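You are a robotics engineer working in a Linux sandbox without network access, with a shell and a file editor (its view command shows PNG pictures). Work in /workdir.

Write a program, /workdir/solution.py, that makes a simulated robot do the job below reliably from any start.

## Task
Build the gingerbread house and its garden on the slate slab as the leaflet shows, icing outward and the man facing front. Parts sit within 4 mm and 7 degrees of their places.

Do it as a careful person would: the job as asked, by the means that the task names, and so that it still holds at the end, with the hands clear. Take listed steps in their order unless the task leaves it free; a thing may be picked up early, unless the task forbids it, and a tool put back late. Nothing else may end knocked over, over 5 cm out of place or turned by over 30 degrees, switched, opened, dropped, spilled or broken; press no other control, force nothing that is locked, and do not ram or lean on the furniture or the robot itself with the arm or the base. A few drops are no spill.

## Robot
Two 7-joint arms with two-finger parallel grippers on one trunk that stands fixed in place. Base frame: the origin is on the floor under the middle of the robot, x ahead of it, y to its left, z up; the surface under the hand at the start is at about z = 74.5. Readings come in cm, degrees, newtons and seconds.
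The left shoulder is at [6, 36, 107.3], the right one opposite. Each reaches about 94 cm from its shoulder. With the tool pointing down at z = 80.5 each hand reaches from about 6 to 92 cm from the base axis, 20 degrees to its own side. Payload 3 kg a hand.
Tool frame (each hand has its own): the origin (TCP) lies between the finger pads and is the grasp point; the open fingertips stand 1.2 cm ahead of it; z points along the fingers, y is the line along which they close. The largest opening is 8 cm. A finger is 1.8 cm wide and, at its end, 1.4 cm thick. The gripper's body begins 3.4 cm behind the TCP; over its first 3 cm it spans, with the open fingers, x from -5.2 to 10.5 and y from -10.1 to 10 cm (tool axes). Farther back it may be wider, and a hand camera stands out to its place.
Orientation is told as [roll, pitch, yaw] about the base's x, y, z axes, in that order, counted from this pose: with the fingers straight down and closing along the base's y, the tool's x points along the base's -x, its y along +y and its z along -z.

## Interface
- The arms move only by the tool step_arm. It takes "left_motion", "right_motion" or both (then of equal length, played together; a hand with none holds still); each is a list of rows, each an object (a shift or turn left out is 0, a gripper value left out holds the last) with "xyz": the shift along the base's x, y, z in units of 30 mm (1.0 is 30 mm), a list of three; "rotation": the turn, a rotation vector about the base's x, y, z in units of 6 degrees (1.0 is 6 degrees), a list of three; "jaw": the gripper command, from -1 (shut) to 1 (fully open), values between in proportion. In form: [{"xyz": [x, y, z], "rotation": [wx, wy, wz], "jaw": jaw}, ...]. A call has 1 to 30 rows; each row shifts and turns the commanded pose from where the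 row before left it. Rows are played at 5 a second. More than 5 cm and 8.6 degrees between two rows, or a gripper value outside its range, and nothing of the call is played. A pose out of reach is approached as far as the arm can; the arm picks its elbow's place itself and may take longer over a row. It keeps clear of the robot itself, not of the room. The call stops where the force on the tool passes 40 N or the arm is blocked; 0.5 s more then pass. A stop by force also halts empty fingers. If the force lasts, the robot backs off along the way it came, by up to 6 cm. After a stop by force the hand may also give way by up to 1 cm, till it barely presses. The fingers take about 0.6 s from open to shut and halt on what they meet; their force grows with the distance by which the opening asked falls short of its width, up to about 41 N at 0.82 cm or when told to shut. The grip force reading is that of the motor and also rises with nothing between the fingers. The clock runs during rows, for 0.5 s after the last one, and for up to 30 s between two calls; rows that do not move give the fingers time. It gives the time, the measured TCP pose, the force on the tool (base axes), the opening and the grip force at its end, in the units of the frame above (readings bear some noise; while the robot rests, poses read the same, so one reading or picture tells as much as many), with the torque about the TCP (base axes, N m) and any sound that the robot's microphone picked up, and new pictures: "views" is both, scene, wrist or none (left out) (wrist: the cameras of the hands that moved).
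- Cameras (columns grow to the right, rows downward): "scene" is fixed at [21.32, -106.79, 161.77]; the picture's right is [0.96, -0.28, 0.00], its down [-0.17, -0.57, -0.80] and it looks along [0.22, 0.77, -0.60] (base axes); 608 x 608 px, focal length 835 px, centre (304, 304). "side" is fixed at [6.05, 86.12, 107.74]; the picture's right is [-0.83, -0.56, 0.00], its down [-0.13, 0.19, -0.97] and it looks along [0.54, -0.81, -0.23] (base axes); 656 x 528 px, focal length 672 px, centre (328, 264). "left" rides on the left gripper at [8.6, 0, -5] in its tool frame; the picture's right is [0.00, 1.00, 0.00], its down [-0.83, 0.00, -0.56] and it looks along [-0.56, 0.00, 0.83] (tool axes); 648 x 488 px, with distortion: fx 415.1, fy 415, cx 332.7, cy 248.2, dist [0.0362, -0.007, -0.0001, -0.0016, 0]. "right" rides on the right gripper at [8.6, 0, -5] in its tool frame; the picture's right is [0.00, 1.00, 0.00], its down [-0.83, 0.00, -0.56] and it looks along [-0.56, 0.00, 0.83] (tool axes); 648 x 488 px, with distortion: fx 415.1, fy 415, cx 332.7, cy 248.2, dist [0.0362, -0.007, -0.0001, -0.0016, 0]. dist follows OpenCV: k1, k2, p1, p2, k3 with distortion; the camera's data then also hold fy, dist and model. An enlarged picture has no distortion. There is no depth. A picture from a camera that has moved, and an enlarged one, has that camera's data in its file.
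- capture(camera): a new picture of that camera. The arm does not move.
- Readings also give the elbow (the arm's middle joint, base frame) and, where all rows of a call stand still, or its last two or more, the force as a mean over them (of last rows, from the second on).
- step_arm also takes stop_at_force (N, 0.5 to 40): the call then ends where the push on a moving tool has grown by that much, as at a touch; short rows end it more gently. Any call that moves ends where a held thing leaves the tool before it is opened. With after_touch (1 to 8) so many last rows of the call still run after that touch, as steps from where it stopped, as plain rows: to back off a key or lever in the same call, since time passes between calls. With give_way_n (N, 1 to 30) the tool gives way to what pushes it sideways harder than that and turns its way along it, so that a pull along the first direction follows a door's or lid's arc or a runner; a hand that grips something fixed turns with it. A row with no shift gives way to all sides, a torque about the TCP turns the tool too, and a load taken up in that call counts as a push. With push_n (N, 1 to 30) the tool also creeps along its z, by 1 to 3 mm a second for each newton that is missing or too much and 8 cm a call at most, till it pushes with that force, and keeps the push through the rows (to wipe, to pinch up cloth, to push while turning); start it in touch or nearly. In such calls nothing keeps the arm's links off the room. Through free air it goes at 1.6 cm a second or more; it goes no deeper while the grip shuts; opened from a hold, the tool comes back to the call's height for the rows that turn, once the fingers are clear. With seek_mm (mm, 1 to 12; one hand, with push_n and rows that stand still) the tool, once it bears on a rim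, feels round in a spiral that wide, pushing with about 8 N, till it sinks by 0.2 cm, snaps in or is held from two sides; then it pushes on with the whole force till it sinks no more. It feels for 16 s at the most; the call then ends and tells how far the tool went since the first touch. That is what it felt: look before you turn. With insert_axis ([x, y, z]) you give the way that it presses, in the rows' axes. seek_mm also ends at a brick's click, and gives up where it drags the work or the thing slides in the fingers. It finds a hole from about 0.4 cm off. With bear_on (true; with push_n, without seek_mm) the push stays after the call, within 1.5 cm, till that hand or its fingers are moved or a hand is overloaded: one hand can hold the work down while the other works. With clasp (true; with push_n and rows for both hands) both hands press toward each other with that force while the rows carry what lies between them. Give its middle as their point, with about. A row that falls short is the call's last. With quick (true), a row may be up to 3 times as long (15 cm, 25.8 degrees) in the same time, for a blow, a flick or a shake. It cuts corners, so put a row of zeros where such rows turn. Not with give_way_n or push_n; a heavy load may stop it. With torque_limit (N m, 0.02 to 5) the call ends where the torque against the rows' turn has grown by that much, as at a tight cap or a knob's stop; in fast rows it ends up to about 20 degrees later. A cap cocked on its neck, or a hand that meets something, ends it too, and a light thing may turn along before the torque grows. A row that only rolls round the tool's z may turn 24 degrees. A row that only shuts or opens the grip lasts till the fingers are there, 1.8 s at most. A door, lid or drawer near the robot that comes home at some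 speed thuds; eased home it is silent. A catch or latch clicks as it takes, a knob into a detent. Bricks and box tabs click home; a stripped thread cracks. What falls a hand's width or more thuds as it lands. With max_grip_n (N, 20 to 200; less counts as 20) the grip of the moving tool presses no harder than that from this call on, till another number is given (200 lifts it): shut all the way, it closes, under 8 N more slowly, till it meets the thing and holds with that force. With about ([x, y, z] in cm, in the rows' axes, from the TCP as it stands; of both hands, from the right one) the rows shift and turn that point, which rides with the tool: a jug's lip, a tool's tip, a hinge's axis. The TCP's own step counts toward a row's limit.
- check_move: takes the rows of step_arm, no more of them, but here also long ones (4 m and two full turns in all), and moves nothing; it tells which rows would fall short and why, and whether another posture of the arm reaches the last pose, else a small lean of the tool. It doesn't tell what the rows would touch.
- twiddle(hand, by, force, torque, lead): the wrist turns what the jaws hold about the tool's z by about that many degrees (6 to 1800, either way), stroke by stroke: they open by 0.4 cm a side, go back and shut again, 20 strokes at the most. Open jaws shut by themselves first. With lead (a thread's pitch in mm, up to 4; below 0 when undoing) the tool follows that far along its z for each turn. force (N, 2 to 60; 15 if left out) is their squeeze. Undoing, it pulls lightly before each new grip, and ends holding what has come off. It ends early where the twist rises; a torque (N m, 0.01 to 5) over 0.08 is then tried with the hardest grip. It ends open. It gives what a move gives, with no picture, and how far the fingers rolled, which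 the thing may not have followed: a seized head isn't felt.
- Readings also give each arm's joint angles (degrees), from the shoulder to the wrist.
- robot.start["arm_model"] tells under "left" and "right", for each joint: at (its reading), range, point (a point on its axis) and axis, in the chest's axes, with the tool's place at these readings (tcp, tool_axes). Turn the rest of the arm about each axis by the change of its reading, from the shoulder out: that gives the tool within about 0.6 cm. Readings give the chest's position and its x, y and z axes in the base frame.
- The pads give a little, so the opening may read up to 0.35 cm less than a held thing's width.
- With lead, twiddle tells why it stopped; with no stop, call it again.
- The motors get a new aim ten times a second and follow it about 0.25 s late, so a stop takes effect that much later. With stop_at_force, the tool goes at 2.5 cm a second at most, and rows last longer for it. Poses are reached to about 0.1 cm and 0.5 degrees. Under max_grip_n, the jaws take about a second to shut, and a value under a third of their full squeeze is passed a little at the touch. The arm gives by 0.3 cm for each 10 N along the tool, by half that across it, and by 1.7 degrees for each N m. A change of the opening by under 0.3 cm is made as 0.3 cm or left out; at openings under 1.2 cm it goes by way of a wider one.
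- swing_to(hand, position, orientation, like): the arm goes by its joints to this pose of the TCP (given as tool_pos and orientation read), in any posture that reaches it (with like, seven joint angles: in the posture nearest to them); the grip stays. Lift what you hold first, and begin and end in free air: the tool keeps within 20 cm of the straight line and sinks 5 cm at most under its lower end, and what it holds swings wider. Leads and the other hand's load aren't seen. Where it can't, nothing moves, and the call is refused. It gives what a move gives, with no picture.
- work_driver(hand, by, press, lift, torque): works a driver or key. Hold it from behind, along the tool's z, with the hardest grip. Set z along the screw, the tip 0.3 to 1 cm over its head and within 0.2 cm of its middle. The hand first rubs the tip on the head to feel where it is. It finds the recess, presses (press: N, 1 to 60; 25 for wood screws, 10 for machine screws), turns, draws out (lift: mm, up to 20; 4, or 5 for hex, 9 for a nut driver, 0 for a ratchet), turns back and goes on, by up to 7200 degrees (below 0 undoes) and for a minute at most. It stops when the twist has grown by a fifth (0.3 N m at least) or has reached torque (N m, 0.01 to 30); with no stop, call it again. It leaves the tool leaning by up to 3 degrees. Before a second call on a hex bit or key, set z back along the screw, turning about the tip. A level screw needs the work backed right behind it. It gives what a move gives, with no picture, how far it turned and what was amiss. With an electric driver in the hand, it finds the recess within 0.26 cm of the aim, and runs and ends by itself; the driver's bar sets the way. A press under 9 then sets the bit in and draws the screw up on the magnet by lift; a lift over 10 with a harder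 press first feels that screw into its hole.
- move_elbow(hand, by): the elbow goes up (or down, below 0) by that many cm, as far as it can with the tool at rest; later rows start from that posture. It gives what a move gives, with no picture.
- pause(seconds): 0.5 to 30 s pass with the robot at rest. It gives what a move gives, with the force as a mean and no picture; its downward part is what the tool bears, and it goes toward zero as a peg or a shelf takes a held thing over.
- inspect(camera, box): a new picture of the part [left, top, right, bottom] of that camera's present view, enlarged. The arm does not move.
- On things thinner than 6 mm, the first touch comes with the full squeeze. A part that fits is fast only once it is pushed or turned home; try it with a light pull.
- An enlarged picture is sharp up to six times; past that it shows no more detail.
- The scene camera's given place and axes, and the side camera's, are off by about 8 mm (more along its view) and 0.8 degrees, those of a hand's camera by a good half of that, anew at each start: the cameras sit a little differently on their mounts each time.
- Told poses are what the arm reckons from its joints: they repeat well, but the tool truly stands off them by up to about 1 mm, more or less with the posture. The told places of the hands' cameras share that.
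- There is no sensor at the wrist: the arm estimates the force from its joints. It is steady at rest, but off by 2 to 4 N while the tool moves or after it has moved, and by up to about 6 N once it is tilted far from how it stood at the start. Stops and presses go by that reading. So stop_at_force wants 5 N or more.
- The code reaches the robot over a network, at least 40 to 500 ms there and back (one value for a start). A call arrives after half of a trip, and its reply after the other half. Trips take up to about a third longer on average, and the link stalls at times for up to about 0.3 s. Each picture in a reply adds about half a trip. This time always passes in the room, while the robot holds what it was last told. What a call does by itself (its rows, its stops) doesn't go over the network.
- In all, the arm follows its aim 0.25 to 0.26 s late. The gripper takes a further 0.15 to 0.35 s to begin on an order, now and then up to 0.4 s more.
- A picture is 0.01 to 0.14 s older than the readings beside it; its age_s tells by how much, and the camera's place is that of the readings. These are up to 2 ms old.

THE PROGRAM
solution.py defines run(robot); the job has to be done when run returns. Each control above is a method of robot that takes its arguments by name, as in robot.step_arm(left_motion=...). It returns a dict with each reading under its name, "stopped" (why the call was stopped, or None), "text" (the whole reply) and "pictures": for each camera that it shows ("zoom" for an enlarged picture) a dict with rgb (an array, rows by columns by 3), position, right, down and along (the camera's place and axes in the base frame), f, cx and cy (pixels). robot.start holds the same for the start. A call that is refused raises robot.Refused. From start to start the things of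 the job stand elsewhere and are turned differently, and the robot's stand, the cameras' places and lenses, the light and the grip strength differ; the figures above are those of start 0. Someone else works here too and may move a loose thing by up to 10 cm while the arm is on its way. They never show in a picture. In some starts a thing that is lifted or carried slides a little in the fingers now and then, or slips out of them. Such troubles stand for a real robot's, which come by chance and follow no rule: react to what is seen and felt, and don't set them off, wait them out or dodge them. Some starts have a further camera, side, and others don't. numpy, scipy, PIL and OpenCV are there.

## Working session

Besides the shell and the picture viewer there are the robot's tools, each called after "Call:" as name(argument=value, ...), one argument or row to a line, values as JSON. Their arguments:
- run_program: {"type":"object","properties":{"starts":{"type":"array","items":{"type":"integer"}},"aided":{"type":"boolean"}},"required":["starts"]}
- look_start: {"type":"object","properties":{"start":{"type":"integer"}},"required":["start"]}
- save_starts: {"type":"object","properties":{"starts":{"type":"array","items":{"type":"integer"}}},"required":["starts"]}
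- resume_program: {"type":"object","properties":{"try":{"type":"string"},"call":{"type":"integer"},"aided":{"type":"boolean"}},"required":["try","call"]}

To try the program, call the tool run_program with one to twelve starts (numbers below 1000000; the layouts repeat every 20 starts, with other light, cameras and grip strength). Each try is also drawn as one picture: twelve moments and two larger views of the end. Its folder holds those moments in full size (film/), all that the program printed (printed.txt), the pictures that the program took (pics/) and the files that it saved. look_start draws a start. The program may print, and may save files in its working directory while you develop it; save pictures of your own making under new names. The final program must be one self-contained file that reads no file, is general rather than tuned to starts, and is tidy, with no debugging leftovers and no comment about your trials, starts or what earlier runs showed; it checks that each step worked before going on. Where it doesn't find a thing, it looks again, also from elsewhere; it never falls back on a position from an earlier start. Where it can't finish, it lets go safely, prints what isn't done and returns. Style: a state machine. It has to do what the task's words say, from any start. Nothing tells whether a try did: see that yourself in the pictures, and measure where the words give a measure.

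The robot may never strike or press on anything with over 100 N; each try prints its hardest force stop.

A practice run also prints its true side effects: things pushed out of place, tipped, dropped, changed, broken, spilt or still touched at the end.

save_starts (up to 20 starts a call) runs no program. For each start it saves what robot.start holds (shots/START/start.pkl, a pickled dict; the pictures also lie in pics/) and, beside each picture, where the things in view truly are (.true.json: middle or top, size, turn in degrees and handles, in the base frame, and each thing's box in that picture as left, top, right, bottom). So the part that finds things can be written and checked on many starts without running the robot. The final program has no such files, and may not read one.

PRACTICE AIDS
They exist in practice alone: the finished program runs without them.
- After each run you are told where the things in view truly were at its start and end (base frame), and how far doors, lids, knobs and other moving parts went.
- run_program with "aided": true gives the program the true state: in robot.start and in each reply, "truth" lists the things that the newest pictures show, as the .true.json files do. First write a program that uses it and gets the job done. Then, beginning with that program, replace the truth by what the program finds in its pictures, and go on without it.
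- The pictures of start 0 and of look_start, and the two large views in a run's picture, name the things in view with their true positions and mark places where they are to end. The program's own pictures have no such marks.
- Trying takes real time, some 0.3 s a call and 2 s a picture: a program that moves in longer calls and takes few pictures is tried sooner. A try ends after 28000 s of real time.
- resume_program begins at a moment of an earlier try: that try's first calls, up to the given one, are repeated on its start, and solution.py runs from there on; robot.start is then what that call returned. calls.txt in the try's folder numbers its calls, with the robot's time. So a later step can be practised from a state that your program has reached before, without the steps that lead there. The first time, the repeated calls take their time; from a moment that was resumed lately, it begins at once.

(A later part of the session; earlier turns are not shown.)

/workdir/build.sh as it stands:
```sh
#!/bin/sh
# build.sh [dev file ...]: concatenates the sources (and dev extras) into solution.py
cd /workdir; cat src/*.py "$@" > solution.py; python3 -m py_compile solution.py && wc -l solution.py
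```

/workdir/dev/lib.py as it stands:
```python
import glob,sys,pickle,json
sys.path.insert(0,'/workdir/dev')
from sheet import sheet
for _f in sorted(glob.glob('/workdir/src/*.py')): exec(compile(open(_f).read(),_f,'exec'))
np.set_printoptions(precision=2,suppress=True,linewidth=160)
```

```bash
cd /workdir && cat src/g_shop.py
```

```text
# ---------------------------------------------------------------- the table and what is on it

NEAR, ALIGNED = 0.3, 4.5
TALLEST_PART = 13.0


@dataclass(eq=False)
class Step:
    """One part to be set in: its place in the slab's frame, and the height above it at which it first touches."""
    name: str
    kind: str
    place: np.ndarray
    engagement: float = CLIP_HEIGHT


def leaflet_steps():
    steps = [Step(f"{side} wall", "wall", WALL_PLACES[side]) for side in SIDES]
    steps += [Step("door gable", "door gable", shift(y=-2), 6.0),
              Step("plain gable", "plain gable", shift(y=7) @ turn("z", 180), 6.0)]
    steps += [Step(f"{side} roof", "roof", ROOF_PLACES[side]) for side in SIDES]
    steps += [Step("candy stick", "stick", STICK_PLACE, 1.0)]
    steps += [Step(f"{side} short tree", "short tree", TREE_PLACES[side]) for side in SIDES]
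    steps += [Step(f"{side} tall tree", "tall tree", TREE_PLACES[side] @ turn("z", 90), 6.0) for side in SIDES]
    return steps + [Step("man", "man", MAN_PLACE), Step("fence", "fence", FENCE_PLACE)]


def is_at(part, place, distance=NEAR, angle=ALIGNED):
    """Whether the part is within so many cm and degrees of the place."""
    if part.kind == "stick":
        turned = np.degrees(np.arccos(min(1.0, abs(part.pose[:3, 1] @ place[:3, 1]))))
    else:
        turned = min(gap(part.pose, pose)[1] for pose in equivalents(part.kind, place))
    return turned < angle and np.linalg.norm(part.middle - apply(place, part.shape.middle)) < distance


def rests_on(upper, lower):
    return upper.middle[2] > lower.middle[2] and depths(upper.at(moved(upper.pose, -0.6 * UP)), lower).max() > 0.2


class Workshop:
    """What is known of the things on the table, and how the arms get about among them and look at them."""

    def __init__(self, robot):
        self.robot = robot
        self.arms = [Arm(robot, side) for side in SIDES]
        self.steps = leaflet_steps()
        self.slab, self.fixtures, self.parts = None, [], []
        self.dismissed = []

    # ---- what is known

    def things(self, but=None):
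        return [thing for thing in [self.slab] + self.fixtures + self.parts if thing and thing is not but]

    def missing(self):
        """The kinds of the parts whose whereabouts are unknown."""
        return list((Counter(step.kind for step in self.steps) - Counter(part.kind for part in self.parts)).elements())

    def target(self, step):
        return self.slab.pose @ step.place

    def placed(self, step):
        """The part that is in this step's place, or None."""
        return next((part for part in self.parts if part.kind == step.kind and is_at(part, self.target(step))), None)

    def dismiss(self, part):
        """Forgets a part that proved of no use, so that it is looked for anew."""
        self.parts.remove(part)
        self.dismissed.append(part)

    def loose(self):
        placed = [self.placed(step) for step in self.steps]
        return [part for part in self.parts if part not in placed]

    @property
    def holder(self):
        return next((arm for arm in self.arms if arm.held), None)

    def other(self, arm):
        return self.arms[arm is self.arms[0]]

    def free_arms(self, point):
        """The arms that hold nothing, the one nearest to the point first."""
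        return sorted((arm for arm in self.arms if not arm.held),
                      key=lambda arm: np.linalg.norm(point - arm.chain.shoulder))

    # ---- getting about

    def try_travel(self, arm, goal):
        if np.allclose(arm.aim, goal, atol=0.01):
            return True
        floor = TABLE_HEIGHT + TALLEST_PART if self.missing() else BOARD_CLEARANCE
        for refusals in range(4):
            ways = routes(arm, self.other(arm), goal, self.things(but=arm.held), floor)
            way = next(islice(ways, refusals, None), None)
            if way is None:
                break
            start, end, joints = way
            if not arm.move(start, 2.0):
                raise Trouble(f"the {arm.side} hand was stopped on its way up")
            if arm.swing(end, joints):
                if not arm.move(goal, 1.0, stop_at_force=12):
                    raise Trouble(f"the {arm.side} hand was stopped on its way down")
                return True
        return False

    def park(self, arm):
        return not arm.held and any(self.try_travel(arm, shift(x, y * arm.chain.outward, 110) @ FINGERS_DOWN)
                                    for x, y in ((36, 55), (42, 42), (48, 30)))

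    def travel(self, arm, goal):
        """Goes to the pose by a clear way, with the other arm moved aside if need be. False where there is none."""
        return arm.chain.solve(goal) is not None and (
            self.try_travel(arm, goal) or any(self.park(aside) and self.try_travel(arm, goal)
                                              for aside in (self.other(arm), arm)))

    def go(self, arm, goal):
        if not self.travel(arm, goal):
            arm.dead_ends.append(goal)
            raise Trouble(f"the {arm.side} arm finds no clear way")

    # ---- looking

    def photo(self, arm, box=None):
        if box is None:
            picture = self.robot.capture(camera=arm.side)["pictures"][arm.side]
        else:
            picture = self.robot.inspect(camera=arm.side, box=box)["pictures"]["zoom"]
        fingers = [(solid, arm.pose) for solid in finger_solids(round(arm.opening, 2))]
        return View(picture, arm.camera_pose(picture), fingers + self.other(arm).solids(), arm.cast)

    def anchor(self, views):
        """Corrects the common pose of these pictures by the slab in them, and gives the sighting of it."""
        sighting = refine(self.slab, views, self.things(), (0.12, 0.12, 0.12, 0.1, 0.1, 0.15))
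        for view in views if sighting.confirmed else []:
            view.pose = self.slab.pose @ inverse(sighting.thing.pose) @ view.pose
        return sighting

    def close_up(self, arm, thing):
        """An enlarged picture of the thing, and the sighting of the slab that goes with it."""
        whole = self.photo(arm)
        pixels = whole.project(apply(thing.pose, thing.shape.skin))
        extent = np.ptp(pixels, axis=0) + 5 * whole.focal / np.linalg.norm(thing.middle - whole.eye)
        size = whole.size * np.clip((extent / whole.size).max(), 0.25, 1.0)
        corner = np.clip((pixels.min(0) + pixels.max(0) - size) / 2, 0, whole.size - size)
        enlarged = self.photo(arm, [int(value) for value in (*corner, *(corner + size))])
        return enlarged, self.anchor([whole, enlarged])

    def both_views(self, arm, thing):
        """The pictures of a thing at this arm's fingers: its own, and a close one from the other hand."""
        own = self.photo(arm)
        beside, slab = self.close_up(self.other(arm), thing)
        if self.anchor([own]).refuted and slab.refuted:
            raise Trouble("the slab is not where it was")
        return [own, beside]

    def vantages(self, thing, descent=0.0):
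        """Brings a free hand's camera to one good view of the thing after another, and yields its arm."""
        sights = []
        for arm in self.free_arms(thing.middle):
            other = self.other(arm)
            if np.linalg.norm(other.pose[:2, 3] - thing.middle[:2]) < 25:
                self.park(other)
            for tool in viewpoints(arm, other, thing, self.things(but=thing), descent)[:30]:
                sight = unit((tool @ CAMERA_PLACE)[:3, 3] - thing.middle)
                if len(sights) < 3 and all(sight @ earlier < 0.85 for earlier in sights) and self.travel(arm, tool):
                    sights.append(sight)
                    yield arm

    def look_around(self, point):
        """Pictures of the table round a point, from up to four sides."""
        views, azimuths = [], [0, 110, -110, 55, -55, 180]
        centre = np.r_[point[:2], TABLE_HEIGHT + 4]
        for arm in self.free_arms(centre):
            if len(views) < 3:
                self.park(self.other(arm))
                for azimuth in list(azimuths):
                    directions = product((40, 33), azimuth + np.array([0, 20, -20]), (55, 67, 45))
                    tools = stations(arm, self.other(arm), centre, self.things(), directions)
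                    if len(views) < 4 and any(self.travel(arm, tool) for tool, _ in islice(tools, 4)):
                        views.append(self.photo(arm))
                        azimuths.remove(azimuth)
        return views

    def follow_slab(self, views):
        """Finds the slab anew after it has been moved, and with it all that stands on it."""
        riders = [part for part in self.parts if part not in self.loose()]
        for slab in identify(["slab"], laid_out, views, self.fixtures + self.loose()):
            change = level_slab(slab.pose) @ inverse(self.slab.pose)
            for thing in [self.slab] + riders:
                thing.pose = change @ thing.pose

    def find_boards(self, views):
        for found in filter(None, (board_under(kind, self.loose(), views) for kind in BOARDS)):
            self.fixtures = [thing for thing in self.fixtures if thing.kind != found.kind] + [found]

    def find_missing(self, views):
        def in_place(evidence):
            return [(self.target(step), (0.3, 0.3, 0.3, 3, 3, 3))
                    for step in self.steps if step.kind == evidence.kind and not self.placed(step)]

        def anyhow(evidence):
            return in_place(evidence) + laid_out(evidence) + tumbled(evidence)

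        def admissible(thing):
            return sum(thing.kind == other.kind and is_at(thing, other.pose, 1.0, 15) for other in self.dismissed) < 3

        self.parts[:0] = identify(self.missing(), anyhow, views, self.things(), admissible)

    def take_stock(self, views):
        """Checks all things against the pictures, and finds again those that are gone from where they were."""
        slabs = [self.anchor([view]) for view in views]
        if sum(slab.refuted for slab in slabs) > sum(slab.confirmed for slab in slabs):
            self.follow_slab(views)
        self.find_missing(views)
        count, held = len(self.parts), [arm.held for arm in self.arms]
        for part in sorted(self.parts, key=lambda part: -part.middle[2]):
            placed = filter(None, map(self.placed, self.steps))
            if part in held or any(rests_on(upper, part) for upper in placed):
                continue
            sighting = refine_either_way(part, views, self.things(), (0.3, 0.3, 0.2, 2, 2, 2))
            if sighting.refuted:
                self.parts.remove(part)
            elif sighting.confirmed and not is_at(sighting.thing, part.pose, 0.25, 3):
                part.pose = sighting.thing.pose
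        if len(self.parts) < count:
            self.find_missing(views)
            self.find_boards(views)
```

```bash
cd /workdir && cat src/h_job.py
```

```text
# ---------------------------------------------------------------- the job

class Builder(Workshop):
    """The state machine. Each state is a method that returns the next state."""

    HOVER = 1.8
    SLACK = 0.2
    STATES_PER_STEP = 90

    def __init__(self, robot):
        super().__init__(robot)
        self.step = self.part = self.plan = None
        self.in_the_way = False
        self.tried_grips = []
        self.setbacks = 0

    def run(self):
        state, effort = self.find_slab, Counter()
        while state:
            effort[self.step] += 1
            try:
                state = self.give_up() if effort[self.step] > self.STATES_PER_STEP else state()
            except Trouble as trouble:
                print(f"Trouble: {trouble}")
                self.setbacks += 1
                if isinstance(trouble, Slipped):
                    self.parts.remove(trouble.part)
                state = self.recover

    # ---- helpers of the states

    def planner(self):
        return Planner(self.arms, self.part, self.target(self.step), self.step.engagement + self.HOVER,
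                       self.things(but=self.part), self.tried_grips)

    def held_grip(self):
        return Grip(self.part.kind, inverse(self.holder.in_hand), self.holder.opening)

    def hover(self, height):
        """The tool's pose that has the part so high above its goal."""
        return moved(self.plan.goal, height * UP) @ inverse(self.holder.in_hand)

    def height_to_go(self):
        return self.part.middle[2] - self.part.at(self.plan.goal).middle[2]

    def will_settle(self):
        """Whether the held part is right over its place, and so low that it is guided there once it is let go."""
        height = self.height_to_go()
        return (height < min(self.step.engagement - 0.2, 0.8)
                and is_at(self.part, moved(self.plan.goal, height * UP), 0.4, 4.0))

    def glance(self, arm):
        """Corrects the part's pose by the picture of the hand that is about to take it."""
        sighting = refine(self.part, [self.photo(arm)], self.things(), (0.25, 0.25, 0.12, 0.7, 0.7, 1.5))
        if sighting.refuted:
            raise Trouble(f"the {self.part.kind} is no longer where it was")
        if sighting.confirmed:
            self.part.pose = sighting.thing.pose

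    def approach(self, opening):
        """Brings the plan's hand to just short of the part, and looks at it from there."""
        arm, tool = self.plan.arm, self.part.pose @ self.plan.grip.pose
        arm.set_jaws(opening)
        self.go(arm, tool @ shift(z=-(STAND_OFF if self.holder else APPROACH)))
        arm.retreat = arm.aim
        if not arm.move(tool @ shift(z=-APPROACH), stop_at_force=9):
            raise Trouble(f"the {arm.side} hand was stopped short of the {self.part.kind}")
        self.glance(arm)

    def measure_held(self):
        """Finds how the part sits in the fingers, and gives the sighting of it."""
        arm = self.holder
        sighting = refine_held(self.part, self.both_views(arm, self.part), self.things(), arm.pose)
        if sighting.confirmed:
            arm.hold(self.part, sighting.thing.pose)
        return sighting

    def watch_held(self, descent=0.0):
        """Brings the free hand's camera to where it sees the held part; False where it does from nowhere."""
        return any(self.measure_held().confirmed for _ in self.vantages(self.part, descent))

    # ---- states: getting to know the table

    def find_slab(self):
        for y, arm in product((0, 25, -25), self.arms):
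            if self.travel(arm, looking((50, y, TABLE_HEIGHT), 48, -20 * arm.chain.outward, 68)):
                for slab in identify(["slab"], laid_out, [self.photo(arm)], []):
                    self.slab = slab.at(level_slab(slab.pose))
                    self.fixtures = [Thing("leaflet", shift(*self.slab.pose[:3, 3]))]
                    return self.calibrate
        print("The slab is not to be seen.")
        return self.finish

    def calibrate(self):
        views = []
        for arm in self.arms:
            for distance, azimuth, elevation in ((38, -100, 50), (21, -120, 75), (21, -30, 55), (21, 60, 80), (40, 30, 60)):
                if self.travel(arm, looking(self.slab.middle, distance, azimuth * arm.chain.outward, elevation)):
                    views.append((arm, self.photo(arm)))
            self.park(arm)
        calibrate_cameras(self.arms, self.slab, views)
        return self.survey

    def survey(self):
        views = []
        for arm, side in zip(self.arms, SIDES.values()):
            board, count = apply(self.slab.pose, (32 * side, 1, 2)), len(views)
            for azimuth, elevation in ((0, 48), (45, 58), (0, 58), (-30, 60), (0, 70)):
                if len(views) < count + 2 and self.travel(arm, looking(board, 42, azimuth * side, elevation)):
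                    views.append(self.photo(arm))
        self.parts = sorted(identify(self.missing(), laid_out, views, self.things()), key=lambda part: part.middle[0])
        self.find_boards(views)
        return self.scan if self.missing() else self.choose

    def scan(self):
        """Looks all over the table for the parts that are missing."""
        for x, y in ((-32, 0), (32, 0), (0, 0), (-20, 18), (20, 18), (-50, 8), (50, 8)):
            if self.missing():
                self.take_stock(self.look_around(apply(self.slab.pose, (x, y, 0))))
        if self.step and not any(part.kind == self.step.kind for part in self.loose()) and not self.placed(self.step):
            print(f"The {self.step.name} is not to be seen.")
            return self.finish
        return self.choose

    def search(self):
        """Looks round the place where something has happened."""
        self.take_stock(self.look_around((self.part or self.slab).middle))
        return self.choose

    # ---- states: taking a part

    def choose(self):
        """Selects the next step and its part, or else a part that lies on that one or in its place."""
        if self.holder:
            return self.carry if self.setbacks < 3 else self.put_down
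        self.step = next((step for step in self.steps if not self.placed(step)), None)
        if not self.step:
            return self.review
        loose = self.loose()
        wanted = next((part for part in loose if part.kind == self.step.kind), None)
        if not wanted:
            return self.scan
        place = wanted.at(self.target(self.step))
        hindering = [part for part in self.parts if part is not wanted
                     and (rests_on(part, wanted) or part in loose and depths(place, part).max() > 0.1)]
        self.in_the_way = bool(hindering)
        self.part = max(hindering, key=lambda part: part.middle[2], default=wanted)
        return self.locate

    def locate(self):
        """Measures the part closely."""
        part, sightings = self.part, []
        lean = 1.5 if part.kind in PLATES and part.pose[2, 2] > 0.999 else 3.0
        for arm in self.vantages(part):
            view, _ = self.close_up(arm, part)
            sightings.append(refine_either_way(part, [view], self.things(), (0.35, 0.35, lean / 12, lean, lean, 3)))
            if sightings[-1].confirmed:
                part.pose = sightings[-1].thing.pose
                break
        if all(sighting.refuted for sighting in sightings):
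            self.dismiss(part)
            raise Trouble(f"the {part.kind} is not seen where it was")
        return self.choose if self.placed(self.step) else self.decide

    def decide(self):
        """Plans how to take the part; where there is no way, or it has failed again and again, how to drag it."""
        planner = self.planner()
        self.plan = not self.in_the_way and (planner.transfer() or planner.relay()) or planner.fetch()
        if not self.plan or self.setbacks > 3:
            drag = dragging(self.part, self.arms, self.slab, self.things(but=self.part))
            if drag:
                self.plan = drag
                return self.drag
        if not self.plan:
            self.dismiss(self.part)
            raise Trouble(f"no grip fits the {self.part.kind}")
        return self.reach

    def drag(self):
        arm, part = self.plan.arm, self.part
        change = self.plan.goal @ inverse(part.pose)
        self.approach(0)
        if not arm.move(part.pose @ self.plan.grip.pose @ shift(z=-0.6), 0.5, stop_at_force=9):
            raise Trouble(f"the fingers met something at the {part.kind}")
        arm.drag(change)
        self.parts.remove(part)
        self.setbacks = 0
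        return self.search

    def reach(self):
        self.tried_grips.append(self.plan.grip)
        self.approach(opening_for(self.plan.grip.width, GRASP_PLAY))
        return self.grasp

    def grasp(self):
        arm, grip, part = self.plan.arm, self.plan.grip, self.part
        tool = part.pose @ grip.pose
        if arm.move(tool @ shift(z=0.5 - APPROACH)):
            arm.move(tool, 0.5, stop_at_force=9)
        if gap(arm.pose, tool)[0] > 0.35:
            raise Trouble(f"the fingers met something at the {part.kind}")
        self.glance(arm)
        if gap(part.pose @ grip.pose, tool)[0] > 0.5:
            raise Trouble(f"the {part.kind} has shifted")
        arm.set_jaws(0)
        if not max(grip.width - 0.6, EMPTY) < arm.opening < grip.width + 0.4:
            arm.set_jaws(opening_for(grip.width, GRASP_PLAY))
            raise Trouble(f"the fingers did not close on the {part.kind}")
        return self.take_over if self.holder else self.lift

    def lift(self):
        arm, part = self.plan.arm, self.part
        arm.hold(part, arm.pose @ inverse(self.plan.grip.pose))
        if not arm.move(moved(arm.aim, 2.5 * way_out(part, self.things(but=part))), 0.5, stop_at_force=15):
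            arm.let_go(APPROACH)
            raise Trouble(f"the {part.kind} does not come free")
        self.setbacks = 0
        return self.carry

    # ---- states: passing a part to the other hand

    def present(self):
        giver = self.holder
        plan = self.planner().handover(giver, self.held_grip())
        if not plan:
            return self.put_down
        self.go(giver, plan.goal @ inverse(giver.in_hand))
        if not self.watch_held():
            return self.put_down
        self.plan = self.planner().handover(giver, self.held_grip(), self.part.pose)
        return self.reach if self.plan else self.present

    def take_over(self):
        giver, taker = self.holder, self.plan.arm
        giver.let_go(STAND_OFF)
        taker.hold(self.part, taker.pose @ inverse(self.plan.grip.pose))
        if not giver.withdraw():
            raise Trouble(f"the {giver.side} hand does not come free")
        self.park(giver)
        return self.carry

    # ---- states: setting a part in

    def carry(self):
        if self.in_the_way:
            return self.put_down
        self.plan = self.planner().setting(self.holder, self.held_grip(), self.SLACK)
        if not self.plan:
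            return self.present
        height = self.step.engagement + self.HOVER
        self.go(self.holder, self.hover(height))
        return self.align if self.watch_held(height) else self.put_down

    def align(self):
        """Brings the part right above its place, by how it has been seen to sit in the fingers."""
        arm, height = self.holder, self.step.engagement + self.HOVER
        distance, angle = gap(arm.pose, self.hover(height))
        settled = distance < 0.35 and angle < 2.5
        if not settled:
            self.plan = self.planner().setting(arm, self.held_grip(), self.SLACK)
            if not self.plan or gap(arm.pose, self.hover(height))[1] > 20:
                return self.carry
        if not arm.move(self.hover(height), 0.5, stop_at_force=10):
            raise Trouble(f"the {self.part.kind} met something above its place")
        if settled:
            return self.insert
        return self.align if self.measure_held().confirmed else self.carry

    def insert(self):
        arm, drop = self.holder, self.plan.drop
        arm.retreat = arm.aim
        for force in (7, 12):
            now = self.height_to_go()
            stages = [(now + 0.1, 0.25), (self.step.engagement - 0.6, 0.25), (drop + 0.5, 0.4), (drop, 0.12)]
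            for height, pace in stages:
                if drop <= height <= now + 0.1:
                    now = height - 0.1
                    if not arm.move(self.hover(height), pace, stop_at_force=force):
                        break
            if not self.measure_held().refuted and self.will_settle():
                return self.release
        raise Trouble(f"the {self.part.kind} does not go in")

    def release(self):
        arm = self.holder
        arm.let_go(APPROACH)
        self.part.pose = self.plan.goal
        if not arm.withdraw():
            raise Trouble(f"the {arm.side} hand does not come free")
        return self.check

    def check(self):
        sighting = refine(self.part, self.both_views(self.plan.arm, self.part), self.things(),
                          (0.25, 0.25, 0.25, 2.5, 2.5, 2.5))
        if sighting.confirmed:
            self.part.pose = sighting.thing.pose
        if not (sighting.confirmed and self.placed(self.step)):
            raise Trouble(f"the {self.step.name} is not seen in its place")
        print(f"The {self.step.name} is in its place.")
        for lessons in [self.tried_grips, self.dismissed] + [arm.dead_ends for arm in self.arms]:
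            lessons.clear()
        return self.choose

    def review(self):
        """Looks at the finished work from all sides."""
        self.part = None
        self.take_stock(self.look_around(self.slab.middle))
        return self.finish if all(map(self.placed, self.steps)) else self.choose

    # ---- states: after trouble, and at the end

    def recover(self):
        reply = self.robot.pause(seconds=3)
        for arm in self.arms:
            arm.read(reply)
        for arm in self.arms:
            arm.withdraw()
        return self.search if self.parts else self.find_slab

    def put_down(self):
        """Lays the held part on a free spot of the table, or where it is if none can be reached."""
        arm = self.holder
        for tool in islice(free_spots(arm, self.slab, self.things(but=arm.held)), 6):
            if self.travel(arm, tool):
                break
        arm.set_down()
        return self.search

    def give_up(self):
        with suppress(Trouble):
            for arm in self.arms:
                arm.withdraw()
            if self.holder:
                self.put_down()
        return self.finish()

    def finish(self):
        for arm in self.arms:
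            with suppress(Trouble):
                if arm.held:
                    arm.set_down()
            with suppress(Trouble):
                self.park(arm)
        left = [step.name for step in self.steps if not (self.slab and self.placed(step))]
        print(f"Not done: {', '.join(left)}." if left else "The house and its garden are built.")


def run(robot):
    Builder(robot).run()
```

```bash
cd /workdir && export PYTHONPATH=dev:$PYTHONPATH && ./build.sh dev/trace.py && cat dev/trace.py && cat dev/plans.py && cat dev/fallen.py && cat dev/tools.py && ls runs
```

```text
2345 solution.py


# ======== dev only
import pickle, time, sys, traceback, builtins
np.set_printoptions(precision=2, suppress=True, linewidth=200)
_T = open('trace.txt', 'w'); _LOG = dict(views=[], fits=[]); _B = []; _t0 = time.time()
def T(*a): builtins.print(*a, file=_T, flush=True)
def print(*a):
    T('>>', *a)
    if 'Trouble' in str(a[0]): a = (f'[{_B[-1]}]',) + a
    if 'is in its place' not in str(a[0]): builtins.print(*a)
_photo = Workshop.photo
def photo(self, arm, box=None):
    v = _photo(self, arm, box); v.index = len(_LOG['views'])
    _LOG['views'].append(dict(side=arm.side, box=box, pose=v.pose, focal=v.focal, centre=v.centre, dist=v.distortion, cast=v.cast,
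        poses={a.side: a.pose for a in self.arms}, openings={a.side: a.opening for a in self.arms}, joints={a.side: a.joints for a in self.arms}, state=_B[-1] if _B else '',
        mounts={a.side: a.mount for a in self.arms}, call=self.robot.n))
    return v
Workshop.photo = photo
def _note(thing, S, views, others, extra, **k):
    T(f'   fit#{len(_LOG["fits"])} {thing.kind} v{[v.index for v in views]} agree {S.agreement:.2f} seen {S.seen:.0f}', *extra)
    _LOG['fits'].append(dict(kind=thing.kind, pose=thing.pose, result=S.thing.pose, merit=S.merit, views=[(v.index, v.pose) for v in views], others=[(t.kind, t.pose) for t in others if t is not thing], **k))
_refine = refine
def refine(thing, views, others, spread):
    S = _refine(thing, views, others, spread)
    if sys._getframe(1).f_code.co_name != 'identify':
        _note(thing, S, views, others, [np.r_[S.thing.middle - thing.middle, difference(thing.pose, S.thing.pose)[3:]]], spread=spread)
    return S
_held = refine_held
def refine_held(part, views, others, hand):
    S = _held(part, views, others, hand)
    _note(part, S, views, others, ['tool', untwist(inverse(hand) @ S.thing.pose @ inverse(part.pose) @ hand)], hand=hand)
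    return S
_identify = identify
def identify(kinds, guesses, views, known, *a):
    t = time.time(); F = _identify(kinds, guesses, views, known, *a)
    if kinds:
        T(f'   identify#{len(_LOG["fits"])} v{[v.index for v in views]} {len(F)}/{len(kinds)} {time.time()-t:.0f}s', '; '.join(f'{x.kind} {x.middle.round(1)} up {x.pose[2, :3].round(2)}' for x in F) if len(kinds) < 9 else '')
        _LOG['fits'].append(dict(kinds=list(kinds), views=[(v.index, v.pose) for v in views], others=[(t.kind, t.pose) for t in known], found=[(t.kind, t.pose) for t in F]))
    return F
def _tl(P): return round(np.degrees(np.arccos(np.clip(-P[2, 2], -1, 1))))
def _wrapplan(name):
    f = getattr(Planner, name)
    def g(self, *a):
        t = time.time(); P = f(self, *a)
        if sys._getframe(1).f_code.co_name in ('decide', 'present', 'carry', 'align'):
            if P: T('  ', name, P.arm.side, P.grip.pose[:3, 3], 'w', P.grip.width, 'tilt', _tl(self.part.pose @ P.grip.pose), P.goal is not None and _tl(P.goal @ P.grip.pose), 'drop', P.drop, 'cost', round(float(P.cost), 1), f'{time.time()-t:.0f}s')
            else: T('  ', name, 'NO PLAN', f'{time.time()-t:.0f}s')
            _LOG.setdefault('plans', []).append(dict(name=name, part=(self.part.kind, self.part.pose), goal=self.goals[0], rise=self.rise, others=[(t.kind, t.pose) for t in self.others], ok=bool(P), grip=P.grip and (P.grip.pose, P.grip.width), view=len(_LOG['views'])))
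        return P
    setattr(Planner, name, g)
for _n in ('transfer', 'fetch', 'relay', 'handover', 'setting'): _wrapplan(_n)
_dragging = dragging
def dragging(part, *a):
    t = time.time(); P = _dragging(part, *a)
    T('   dragging', P and (P.arm.side, 'tilt', _tl(part.pose @ P.grip.pose), part.at(P.goal).middle - part.middle, difference(part.pose, P.goal)[5]), f'{time.time()-t:.0f}s')
    return P
_finish = Arm.finish
def finish(self, reply, aim):
    _LOG['clock'] = reply['clock']
    extra = [l for l in reply['text'].split('\n') if 'heard' in l.lower()]
    if reply['stopped'] or extra: T('   STOP', self.side, (reply['stopped'] or '')[:90], extra, reply[self.side + '_ft_force'], 'left to go', aim[:3, 3] - reply[self.side + '_tool_pos'], 'w', reply[self.side + '_grip_width'])
    try: return _finish(self, reply, aim)
    finally:
        d = gap(self.pose, aim)
        if not reply['stopped'] and (d[0] > .25 or d[1] > 1.2): T('   SHORT', self.side, np.round(d, 2), self.joints, reply['text'][:150].replace('\n', ' ') if 'short' in reply['text'] else '')
        if np.abs(reply[self.side + '_ft_force']).max() > 6.5 and not reply['stopped']: T('   force', self.side, reply[self.side + '_ft_force'])
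Arm.finish = finish
_jaws = Arm.set_jaws
def set_jaws(self, opening):
    _jaws(self, opening)
    if opening == 0: T('   closed', self.opening)
Arm.set_jaws = set_jaws
class _Robot:
    def __init__(s, r): s.r = r; s.n = 0; s.start = r.start; s.Refused = r.Refused
    def __getattr__(s, k):
        def call(**a):
            s.n += 1
            try:
                r = getattr(s.r, k)(**a)
                if r.get('truth') and r.get('pictures'): _LOG.setdefault('truth', {})[len(_LOG['views'])] = r['truth']
                return r
            except s.r.Refused as e:
                T('   REFUSED', k, str(e)[:200]); raise
        return call
def _wrap(name):
    f = getattr(Builder, name)
    def g(self):
        _B.append(name); T(f'{name} [{self.step.name if self.step else ""}] call {self.robot.n} t {_LOG.get("clock")} real {time.time()-_t0:.0f}')
        _LOG.setdefault('states', []).append(dict(name=name, call=self.robot.n, slab=self.slab and self.slab.pose, parts=[(t.kind, t.pose) for t in self.parts], fixtures=[(t.kind, t.pose) for t in self.fixtures],
            step=self.step and self.steps.index(self.step), part=self.parts.index(self.part) if self.part in self.parts else None, view=len(_LOG["views"]),
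            arms=[dict(mount=a.mount, cast=a.cast, aim=a.aim, pose=a.pose, joints=a.joints, opening=a.opening, held=a.held and self.parts.index(a.held), in_hand=a.in_hand) for a in self.arms]))
        if name == 'choose': pickle.dump(_LOG, open('log.pkl', 'wb'))
        return f(self)
    g.__name__ = name; setattr(Builder, name, g)
_names = list(Builder.__dict__)
for _n in _names[_names.index('find_slab'):]:
    if not _n.startswith('_'): _wrap(_n)
def _prepare(b): pass
def run(robot):
    b = Builder(_Robot(robot))
    try: _prepare(b); b.run()
    except Exception: T(traceback.format_exc()); raise
    finally:
        T('mounts', [untwist(a.mount) for a in b.arms], 'casts', [a.cast for a in b.arms], 'slab', b.slab and untwist(b.slab.pose))
        pickle.dump(_LOG, open('log.pkl', 'wb'))
from tools import *
for i in map(int,sys.argv[1:]):
    s,T,L=start_data(i)
    class R: start=s
    B=Builder(R); things=true_things(T); B.slab=[t for t in things if t.kind=='slab'][0]; B.parts=sorted([t for t in things if t.kind!='slab'],key=lambda t:t.middle[0])
    B.fixtures=[Thing('leaflet',shift(*B.slab.pose[:3,3]))]; B.find_boards([])
    print('layout',i)
    for st in B.steps:
        B.step=st; parts=[t for t in B.loose() if t.kind==st.kind]
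        if not parts: print('  ',st.name,'not in truth'); B.parts.append(Thing(st.kind,B.target(st))); continue
        B.part=part=parts[0]; t=time.time()
        P=B.planner().transfer()
        if P:
            tl=lambda T:round(np.degrees(np.arccos(np.clip(-T[2,2],-1,1))))
            print('  ',st.name,P.arm.side,P.grip.pose[:3,3].round(1),'w',P.grip.width,'tilt',tl(part.pose@P.grip.pose),tl(P.goal@P.grip.pose),P.drop,round(P.cost,1),f'{time.time()-t:.0f}s')
        else: print('  ',st.name,'NO PLAN',f'{time.time()-t:.0f}s')
        part.pose=B.target(st)
from tools import *
# fallen.py seed n [kind]: plans for parts that lie flat at random places
rng=np.random.default_rng(int(sys.argv[1]))
tl=lambda T:round(np.degrees(np.arccos(np.clip(-T[2,2],-1,1))))
for trial in range(int(sys.argv[2])):
    i=rng.integers(20); s,T,L=start_data(i)
    class R: start=s
    B=Builder(R); things=true_things(T); B.slab=[t for t in things if t.kind=='slab'][0]; B.parts=sorted([t for t in things if t.kind!='slab'],key=lambda t:t.middle[0])
    B.fixtures=[Thing('leaflet',shift(*B.slab.pose[:3,3]))]; B.find_boards([])
    ks=[k for k,st in enumerate(B.steps) if len(sys.argv)<4 or st.kind in sys.argv[3:]]; k=rng.choice(ks)
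    for st in B.steps[:k+1]:
        ps=[t for t in B.loose() if t.kind==st.kind]
        if not ps: ps=[Thing(st.kind,B.slab.pose)]; B.parts+=ps
        part=ps[0]; home=part.middle; part.pose=B.target(st)
    B.step=st; B.part=part; goal=part.middle
    for _ in range(200):
        u=rng.random(); xy=(home*(1-u)+goal*u)[:2]+rng.normal(size=2)*3
        flip=turn('x',rng.choice([90,-90])) if part.kind in PLATES else turn('x',0) if part.kind=='stick' else rng.choice([np.eye(4),turn('x',180)@turn('y',rng.choice([20,-20]))])
        pose=turn('z',rng.uniform(0,360))@flip@shift(*-part.shape.middle)
        on=(np.abs(apply(inverse(B.slab.pose),np.r_[xy,0])[:2])<(15,10)).all()
        pose=shift(*xy,(76.72 if on else 75.3)-lowest(part.shape.solids,pose))@pose
        part.pose=pose
        if room(part.shape.solids,pose,skins(B.things(but=part)),0.1)>0: break
    t=time.time(); P=B.planner(); p=P.transfer(); how='direct'
    if not p: p=P.relay(); how='handover'
    loc=apply(inverse(B.slab.pose),part.middle).round()
    if p:
        h=P.handover(p.arm,p.grip) if how=='handover' else None
        print(trial,i,st.name,loc,how,p.arm.side,p.grip.pose[:3,3].round(1),'w',p.grip.width,'tilt',tl(part.pose@p.grip.pose),round(p.cost,1),('->',h.grip.pose[:3,3].round(1),h.grip.width,round(h.cost,1),h.goal[:3,3].round()) if h else '',f'{time.time()-t:.0f}s',flush=True)
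    else: print(trial,i,st.name,loc,'NO PLAN','takeable' if P.fetch() else 'not takeable',f'{time.time()-t:.0f}s',flush=True)
from lib import *
import time
NAMES={'slate slab':'slab','gingerbread wall':'wall','gingerbread door gable':'door gable','gingerbread plain gable':'plain gable','short biscuit tree':'short tree','tall biscuit tree':'tall tree','gingerbread roof':'roof','gingerbread man':'man','chocolate biscuit fence':'fence','candy stick':'stick'}
def true_things(truth):
    out=[]
    for t in truth:
        k=NAMES.get(t['name'])
        if not k: continue
        z={'slab':75.9,'stick':t['centre'][2]}.get(k,75.3)
        out.append(Thing(k,shift(*t['centre'][:2],z)@turn('z',t['yaw']+(90 if k=='stick' else 0)*0)))
    return out
class FakeArm(Arm):
    def __init__(s,pose,opening,mount=np.eye(4)): s.pose,s.opening,s.mount=pose,opening,mount
def view_of(l,mount=np.eye(4),cast=np.array([.08,.07])):
    arms={s:FakeArm(l['poses'][s],l['openings'][s],mount) for s in l['poses']}
    own=arms[l['side']]
    hands=[(s,own.pose) for s in finger_solids(round(own.opening,2))]+[x for s,a in arms.items() if a is not own for x in a.solids()]
    return View(l['pic'],own.camera_pose(l['pic']),hands,cast)
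def overlay(view,things,k=1,others=True):
    im=cv2.resize(view.rgb.astype('u1'),None,fx=k,fy=k,interpolation=cv2.INTER_CUBIC)
    for t in things:
        bl=[s for o in things if o is not t and o.kind!='slab' for s in o.solids()] if others else []
        c,o,_=visible_edges(t.shape,t.pose,view,bl)
        for p,oo in zip((view.project(apply(t.pose,t.shape.edges[c,0]))+.5)*k-.5,o):
            cv2.circle(im,tuple(np.round(p*16).astype(int)),14 if k<2 else 20,(0,255,255) if oo else (255,0,255),-1,cv2.LINE_AA,4)
    return im
def crop(im,view,thing,k=1,pad=15):
    p=view.project(apply(thing.pose,thing.shape.skin))*k
    a=np.maximum(p.min(0)-pad,0).astype(int); b=(p.max(0)+pad).astype(int)
    return im[a[1]:b[1],a[0]:b[0]]
def old_log(path):
    out={}
    for l in pickle.load(open(path,'rb')):
        def P(p,R): T=np.eye(4); T[:3,:3]=R; T[:3,3]=p; return T
        o='left' if l[1]=='right' else 'right'
        d=dict(tag=l[0],side=l[1],pic=l[4],poses={l[1]:P(l[2],l[3])},openings={l[1]:8.0})
        if len(l)>5: d['poses'][o]=P(l[5],l[6]); d['openings']={'left':l[7],'right':l[8]}
        out[l[0]]=d
    return out
def start_data(i):
    s=pickle.load(open(f'/workdir/shots/{i}/start.pkl','rb')); T={}
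    for f in sorted(glob.glob(f'/workdir/shots/{i}/pics/*.true.json')):
        for t in json.load(open(f))['things']: T.setdefault((t['name'],tuple(t['centre'])),t)
    class R: start=s
    arms={k:Arm(R,k) for k in SIDES}
    L=[dict(tag='start',side=k,pic=s['pictures'][k],poses={k:a.pose for k,a in arms.items()},openings={k:8.0 for k in arms}) for k in arms]
    return s,list(T.values()),L
PAL={'brown':(200,100,20),'green':(0,220,0),'red':(255,0,0),'yellow':(255,255,0),'grey':(80,80,120),'white':(255,255,255)}
def classes(v):
    im=np.zeros(v.rgb.shape)
    for k in('grey','brown','green','yellow','red','white'):
        a=v.colours[k][...,None]; im=im*(1-a)+a*PAL[k]
    return im.astype('u1')
class Try:
    def __init__(s,name):
        s.dir=glob.glob(f'/workdir/runs/{name}*')[0]; s.log=pickle.load(open(s.dir+'/log.pkl','rb'))
        s.files=[f for f in sorted(glob.glob(s.dir+'/pics/*.png'),key=lambda f:int(f.split('/')[-1].split('_')[0])) if not f.split('/')[-1].startswith('000_')]
        s.files=s.files[len(s.files)-len(s.log['views']):]
    def view(s,i,pose=None):
        d=s.log['views'][i]; rgb=cv2.imread(s.files[i])[...,::-1]
        pic=dict(rgb=rgb,f=d['focal'][0],fy=d['focal'][1],cx=d['centre'][0]+.5,cy=d['centre'][1]+.5,dist=d['dist'])
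        o='left' if d['side']=='right' else 'right'
        hands=[(x,d['poses'][d['side']]) for x in finger_solids(round(d['openings'][d['side']],2))]+FakeArm(d['poses'][o],d['openings'][o]).solids()
        v=View(pic,d['pose'] if pose is None else pose,hands,d['cast']); v.index=i; return v
    def fit(s,n):
        f=s.log['fits'][n]; return f,[s.view(i,p) for i,p in f['views']],[Thing(k,p) for k,p in f['others']]
    def show(s,n,k=1):
        f,V,O=s.fit(n); T=[Thing(f['kind'],f['result'])] if 'kind' in f else [Thing(*x) for x in f['found']]
        ims=[]
        for v in V:
            im=cv2.resize(v.rgb.astype('u1'),None,fx=k,fy=k,interpolation=cv2.INTER_CUBIC)
            for t in T:
                c,o,_=visible_edges(t.shape,t.pose,v,blockers_for(t,O))
                for p,oo in zip((v.project(apply(t.pose,t.shape.edges[c,0]))+.5)*k-.5,o):
                    cv2.circle(im,tuple(np.round(p*16).astype(int)),16,(0,255,255) if oo else (255,0,255),-1,cv2.LINE_AA,4)
            ims.append(im)
        return ims
    def builder(s,call,name):
        st=pickle.load(open(f"/workdir/shots/{int(s.dir.split('start')[-1].split('_')[0])%20}/start.pkl",'rb'))
        class R: start=st
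        B=Builder(R); S=[x for x in s.log['states'] if x['call']==call and x['name']==name][0]
        B.slab=Thing('slab',S['slab']); B.parts=[Thing(*x) for x in S['parts']]; B.fixtures=[Thing(*x) for x in S['fixtures'] if 'rails' not in x[0]]
        if len(B.fixtures)==1:
            k=[i for i,f in enumerate(s.log['fits']) if len(f.get('kinds',[]))==13][0]; f=s.log['fits'][k]
            B.fixtures+=[board_under(b,[Thing(*x) for x in f['found']],[]) for b in BOARDS]
        v=[d for d in s.log['views'] if d['call']<=call][-1]
        for a,d in zip(B.arms,S['arms']):
            a.mount,a.cast,a.aim=d['mount'],d['cast'],d['aim']; a.pose=d.get('pose',a.aim)
            a.joints=d['joints'] if 'joints' in d else a.chain.follow(a.aim,v['joints'][a.side]); a.opening=d.get('opening',v['openings'][a.side])
            if d.get('held') is not None: a.held=B.parts[d['held']]; a.in_hand=d['in_hand']
        B.step=B.steps[S['step']] if S.get('step') is not None else next((x for x in B.steps if not B.placed(x)),None)
        if S.get('part') is not None: B.part=B.parts[S['part']]
        return B
def arms_of(start):
    st=pickle.load(open(f"/workdir/shots/{start%20}/start.pkl",'rb'))
    class R: start=st
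    return [Arm(R,k) for k in SIDES]
def planner_of(R,n):
    p=R.log['plans'][n]
    return Planner(arms_of(int(R.dir.split('start')[-1].split('_')[0])),Thing(*p['part']),p['goal'],p['rise'],[Thing(*x) for x in p['others']],[])
002_start0
003_start0
004_start0
005_start0
006_start0
007_start1
007_start7
008_start0
009_start0
009_start1
010_start2
010_start3
010_start4
010_start5
010_start6
010_start7
011_start2
011_start3
011_start4
011_start5
012_start10
012_start11
012_start12
012_start13
012_start14
012_start15
012_start16
012_start17
012_start18
012_start19
012_start8
012_start9
013_start13
014_start11
014_start13
014_start14
014_start16
014_start17
014_start18
014_start19
014_start21
014_start22
014_start23
014_start24
014_start27
015_start27
```

```bash
cd /workdir && export PYTHONPATH=dev:$PYTHONPATH && (timeout 550 python3 dev/plans.py 3 7 > /tmp/p1.txt 2>&1 & timeout 550 python3 dev/plans.py 14 16 > /tmp/p2.txt 2>&1; wait); cat /tmp/p1.txt /tmp/p2.txt
```

```text
layout 3
   left wall right [0.  0.  4.4] w 0.7 tilt 0 0 0.05 1.4 4s
   right wall left [5.7 0.  5. ] w 0.7 tilt 15 15 0.05 3.9 3s
   door gable left [0.  0.  9.2] w 0.7 tilt 0 0 0.05 1.0 1s
   plain gable left [0.  0.  9.2] w 0.7 tilt 0 0 0.05 1.1 2s
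   left roof left [-0.2  0.   2.3] w 1.7 tilt 15 25 0.05 2.0 3s
   right roof right [-0.2 -0.   2.3] w 1.7 tilt 15 25 0.05 1.5 1s
   candy stick right [-0.  -0.2  0.8] w 1.0 tilt 15 15 0.05 1.6 1s
   left short tree left [-1.   0.   3.2] w 0.7 tilt 45 45 0.05 3.6 21s
   right short tree left [-0.9  0.   5. ] w 0.7 tilt 30 30 0.05 3.3 8s
   left tall tree left [-0.  -0.   4.9] w 3.6 tilt 0 0 0.05 3.1 7s
   right tall tree left [0.  0.2 5.2] w 3.6 tilt 15 15 0.05 3.7 9s
   man right [0.  0.  5.6] w 0.7 tilt 0 0 0.05 1.5 1s
   fence right [0.  0.1 2.3] w 6.4 tilt 15 15 0.05 4.4 24s
layout 7
   left wall right [0.  0.  4.4] w 0.7 tilt 0 0 0.05 1.3 3s
   right wall left [5.7 0.  5. ] w 0.7 tilt 15 15 0.05 3.7 4s
   door gable left [0.  0.  9.2] w 0.7 tilt 0 0 0.05 1.0 1s
   plain gable left [-0.1  0.   9.2] w 0.7 tilt 15 15 0.05 1.3 2s
   left roof left [ 0.2 -0.   2.3] w 1.7 tilt 15 25 0.05 2.0 1s
   right roof right [0.4 0.  2.2] w 1.7 tilt 30 10 0.05 1.6 1s
   candy stick right [-0.  -0.2  0.8] w 1.0 tilt 15 15 0.05 1.6 1s
   left short tree right [1.  0.  3.2] w 0.7 tilt 45 45 0.05 4.6 23s
   right short tree right [0.9 0.  5.6] w 0.7 tilt 15 15 0.05 3.6 13s
   left tall tree left [0.  0.2 5.2] w 3.6 tilt 15 15 0.05 3.7 12s
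   right tall tree left [0.  0.2 5.2] w 3.6 tilt 15 15 0.05 3.6 11s
   man right [0.  0.  5.6] w 0.7 tilt 0 0 0.05 1.9 1s
   fence right [0.  0.1 2.3] w 6.4 tilt 15 15 0.05 5.2 31s
layout 14
   left wall right [0.  0.  4.4] w 0.7 tilt 0 0 0.05 1.3 4s
   right wall left [5.7 0.  5. ] w 0.7 tilt 15 15 0.05 3.8 4s
   door gable left [0.  0.  9.2] w 0.7 tilt 0 0 0.05 1.0 1s
   plain gable left [-0.1  0.   9.2] w 0.7 tilt 15 15 0.05 1.3 2s
   left roof right [ 0.4 -0.   2.2] w 1.7 tilt 30 10 0.05 2.5 2s
   right roof left [-0.2  0.   2.3] w 1.7 tilt 15 25 0.05 2.0 2s
   candy stick right [-0.  -0.2  0.8] w 1.0 tilt 15 15 0.05 1.6 1s
   left short tree right [1.  0.  3.2] w 0.7 tilt 45 45 0.05 4.3 16s
   right short tree right [0.9 0.  5.6] w 0.7 tilt 15 15 0.05 3.7 14s
   left tall tree left [-0.  -0.   4.9] w 3.6 tilt 0 0 0.05 4.0 15s
   right tall tree left [0.  0.2 5.2] w 3.6 tilt 15 15 0.05 3.6 11s
   man right [0.  0.  5.6] w 0.7 tilt 0 0 0.05 1.5 2s
   fence right [0.  0.1 2.3] w 6.4 tilt 15 15 0.05 4.9 30s
layout 16
   left wall right [0.  0.  4.4] w 0.7 tilt 0 0 0.05 1.2 3s
   right wall left [5.7 0.  5. ] w 0.7 tilt 15 15 0.05 4.0 6s
   door gable left [0.  0.  9.2] w 0.7 tilt 0 0 0.05 1.0 1s
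   plain gable left [-0.1  0.   9.2] w 0.7 tilt 15 15 0.05 1.3 1s
   left roof left [-0.2  0.   2.3] w 1.7 tilt 15 25 0.05 2.2 2s
   right roof right [-0.4 -0.   2.2] w 1.7 tilt 30 10 0.05 1.6 1s
   candy stick right [-0.  -0.2  0.8] w 1.0 tilt 15 15 0.05 1.6 1s
   left short tree right [1.  0.  3.2] w 0.7 tilt 45 45 0.05 4.2 16s
   right short tree right [0.9 0.  5.6] w 0.7 tilt 15 15 0.05 3.6 12s
   left tall tree right [-0.  -0.2  5.2] w 3.6 tilt 15 15 0.05 4.0 18s
   right tall tree right [-0.  -0.   4.9] w 3.6 tilt 0 0 0.05 3.6 11s
   man right [0.  0.  5.6] w 0.7 tilt 0 0 0.05 1.5 1s
   fence right [0.  0.2 2.3] w 6.4 tilt 30 30 0.05 5.2 31s
```

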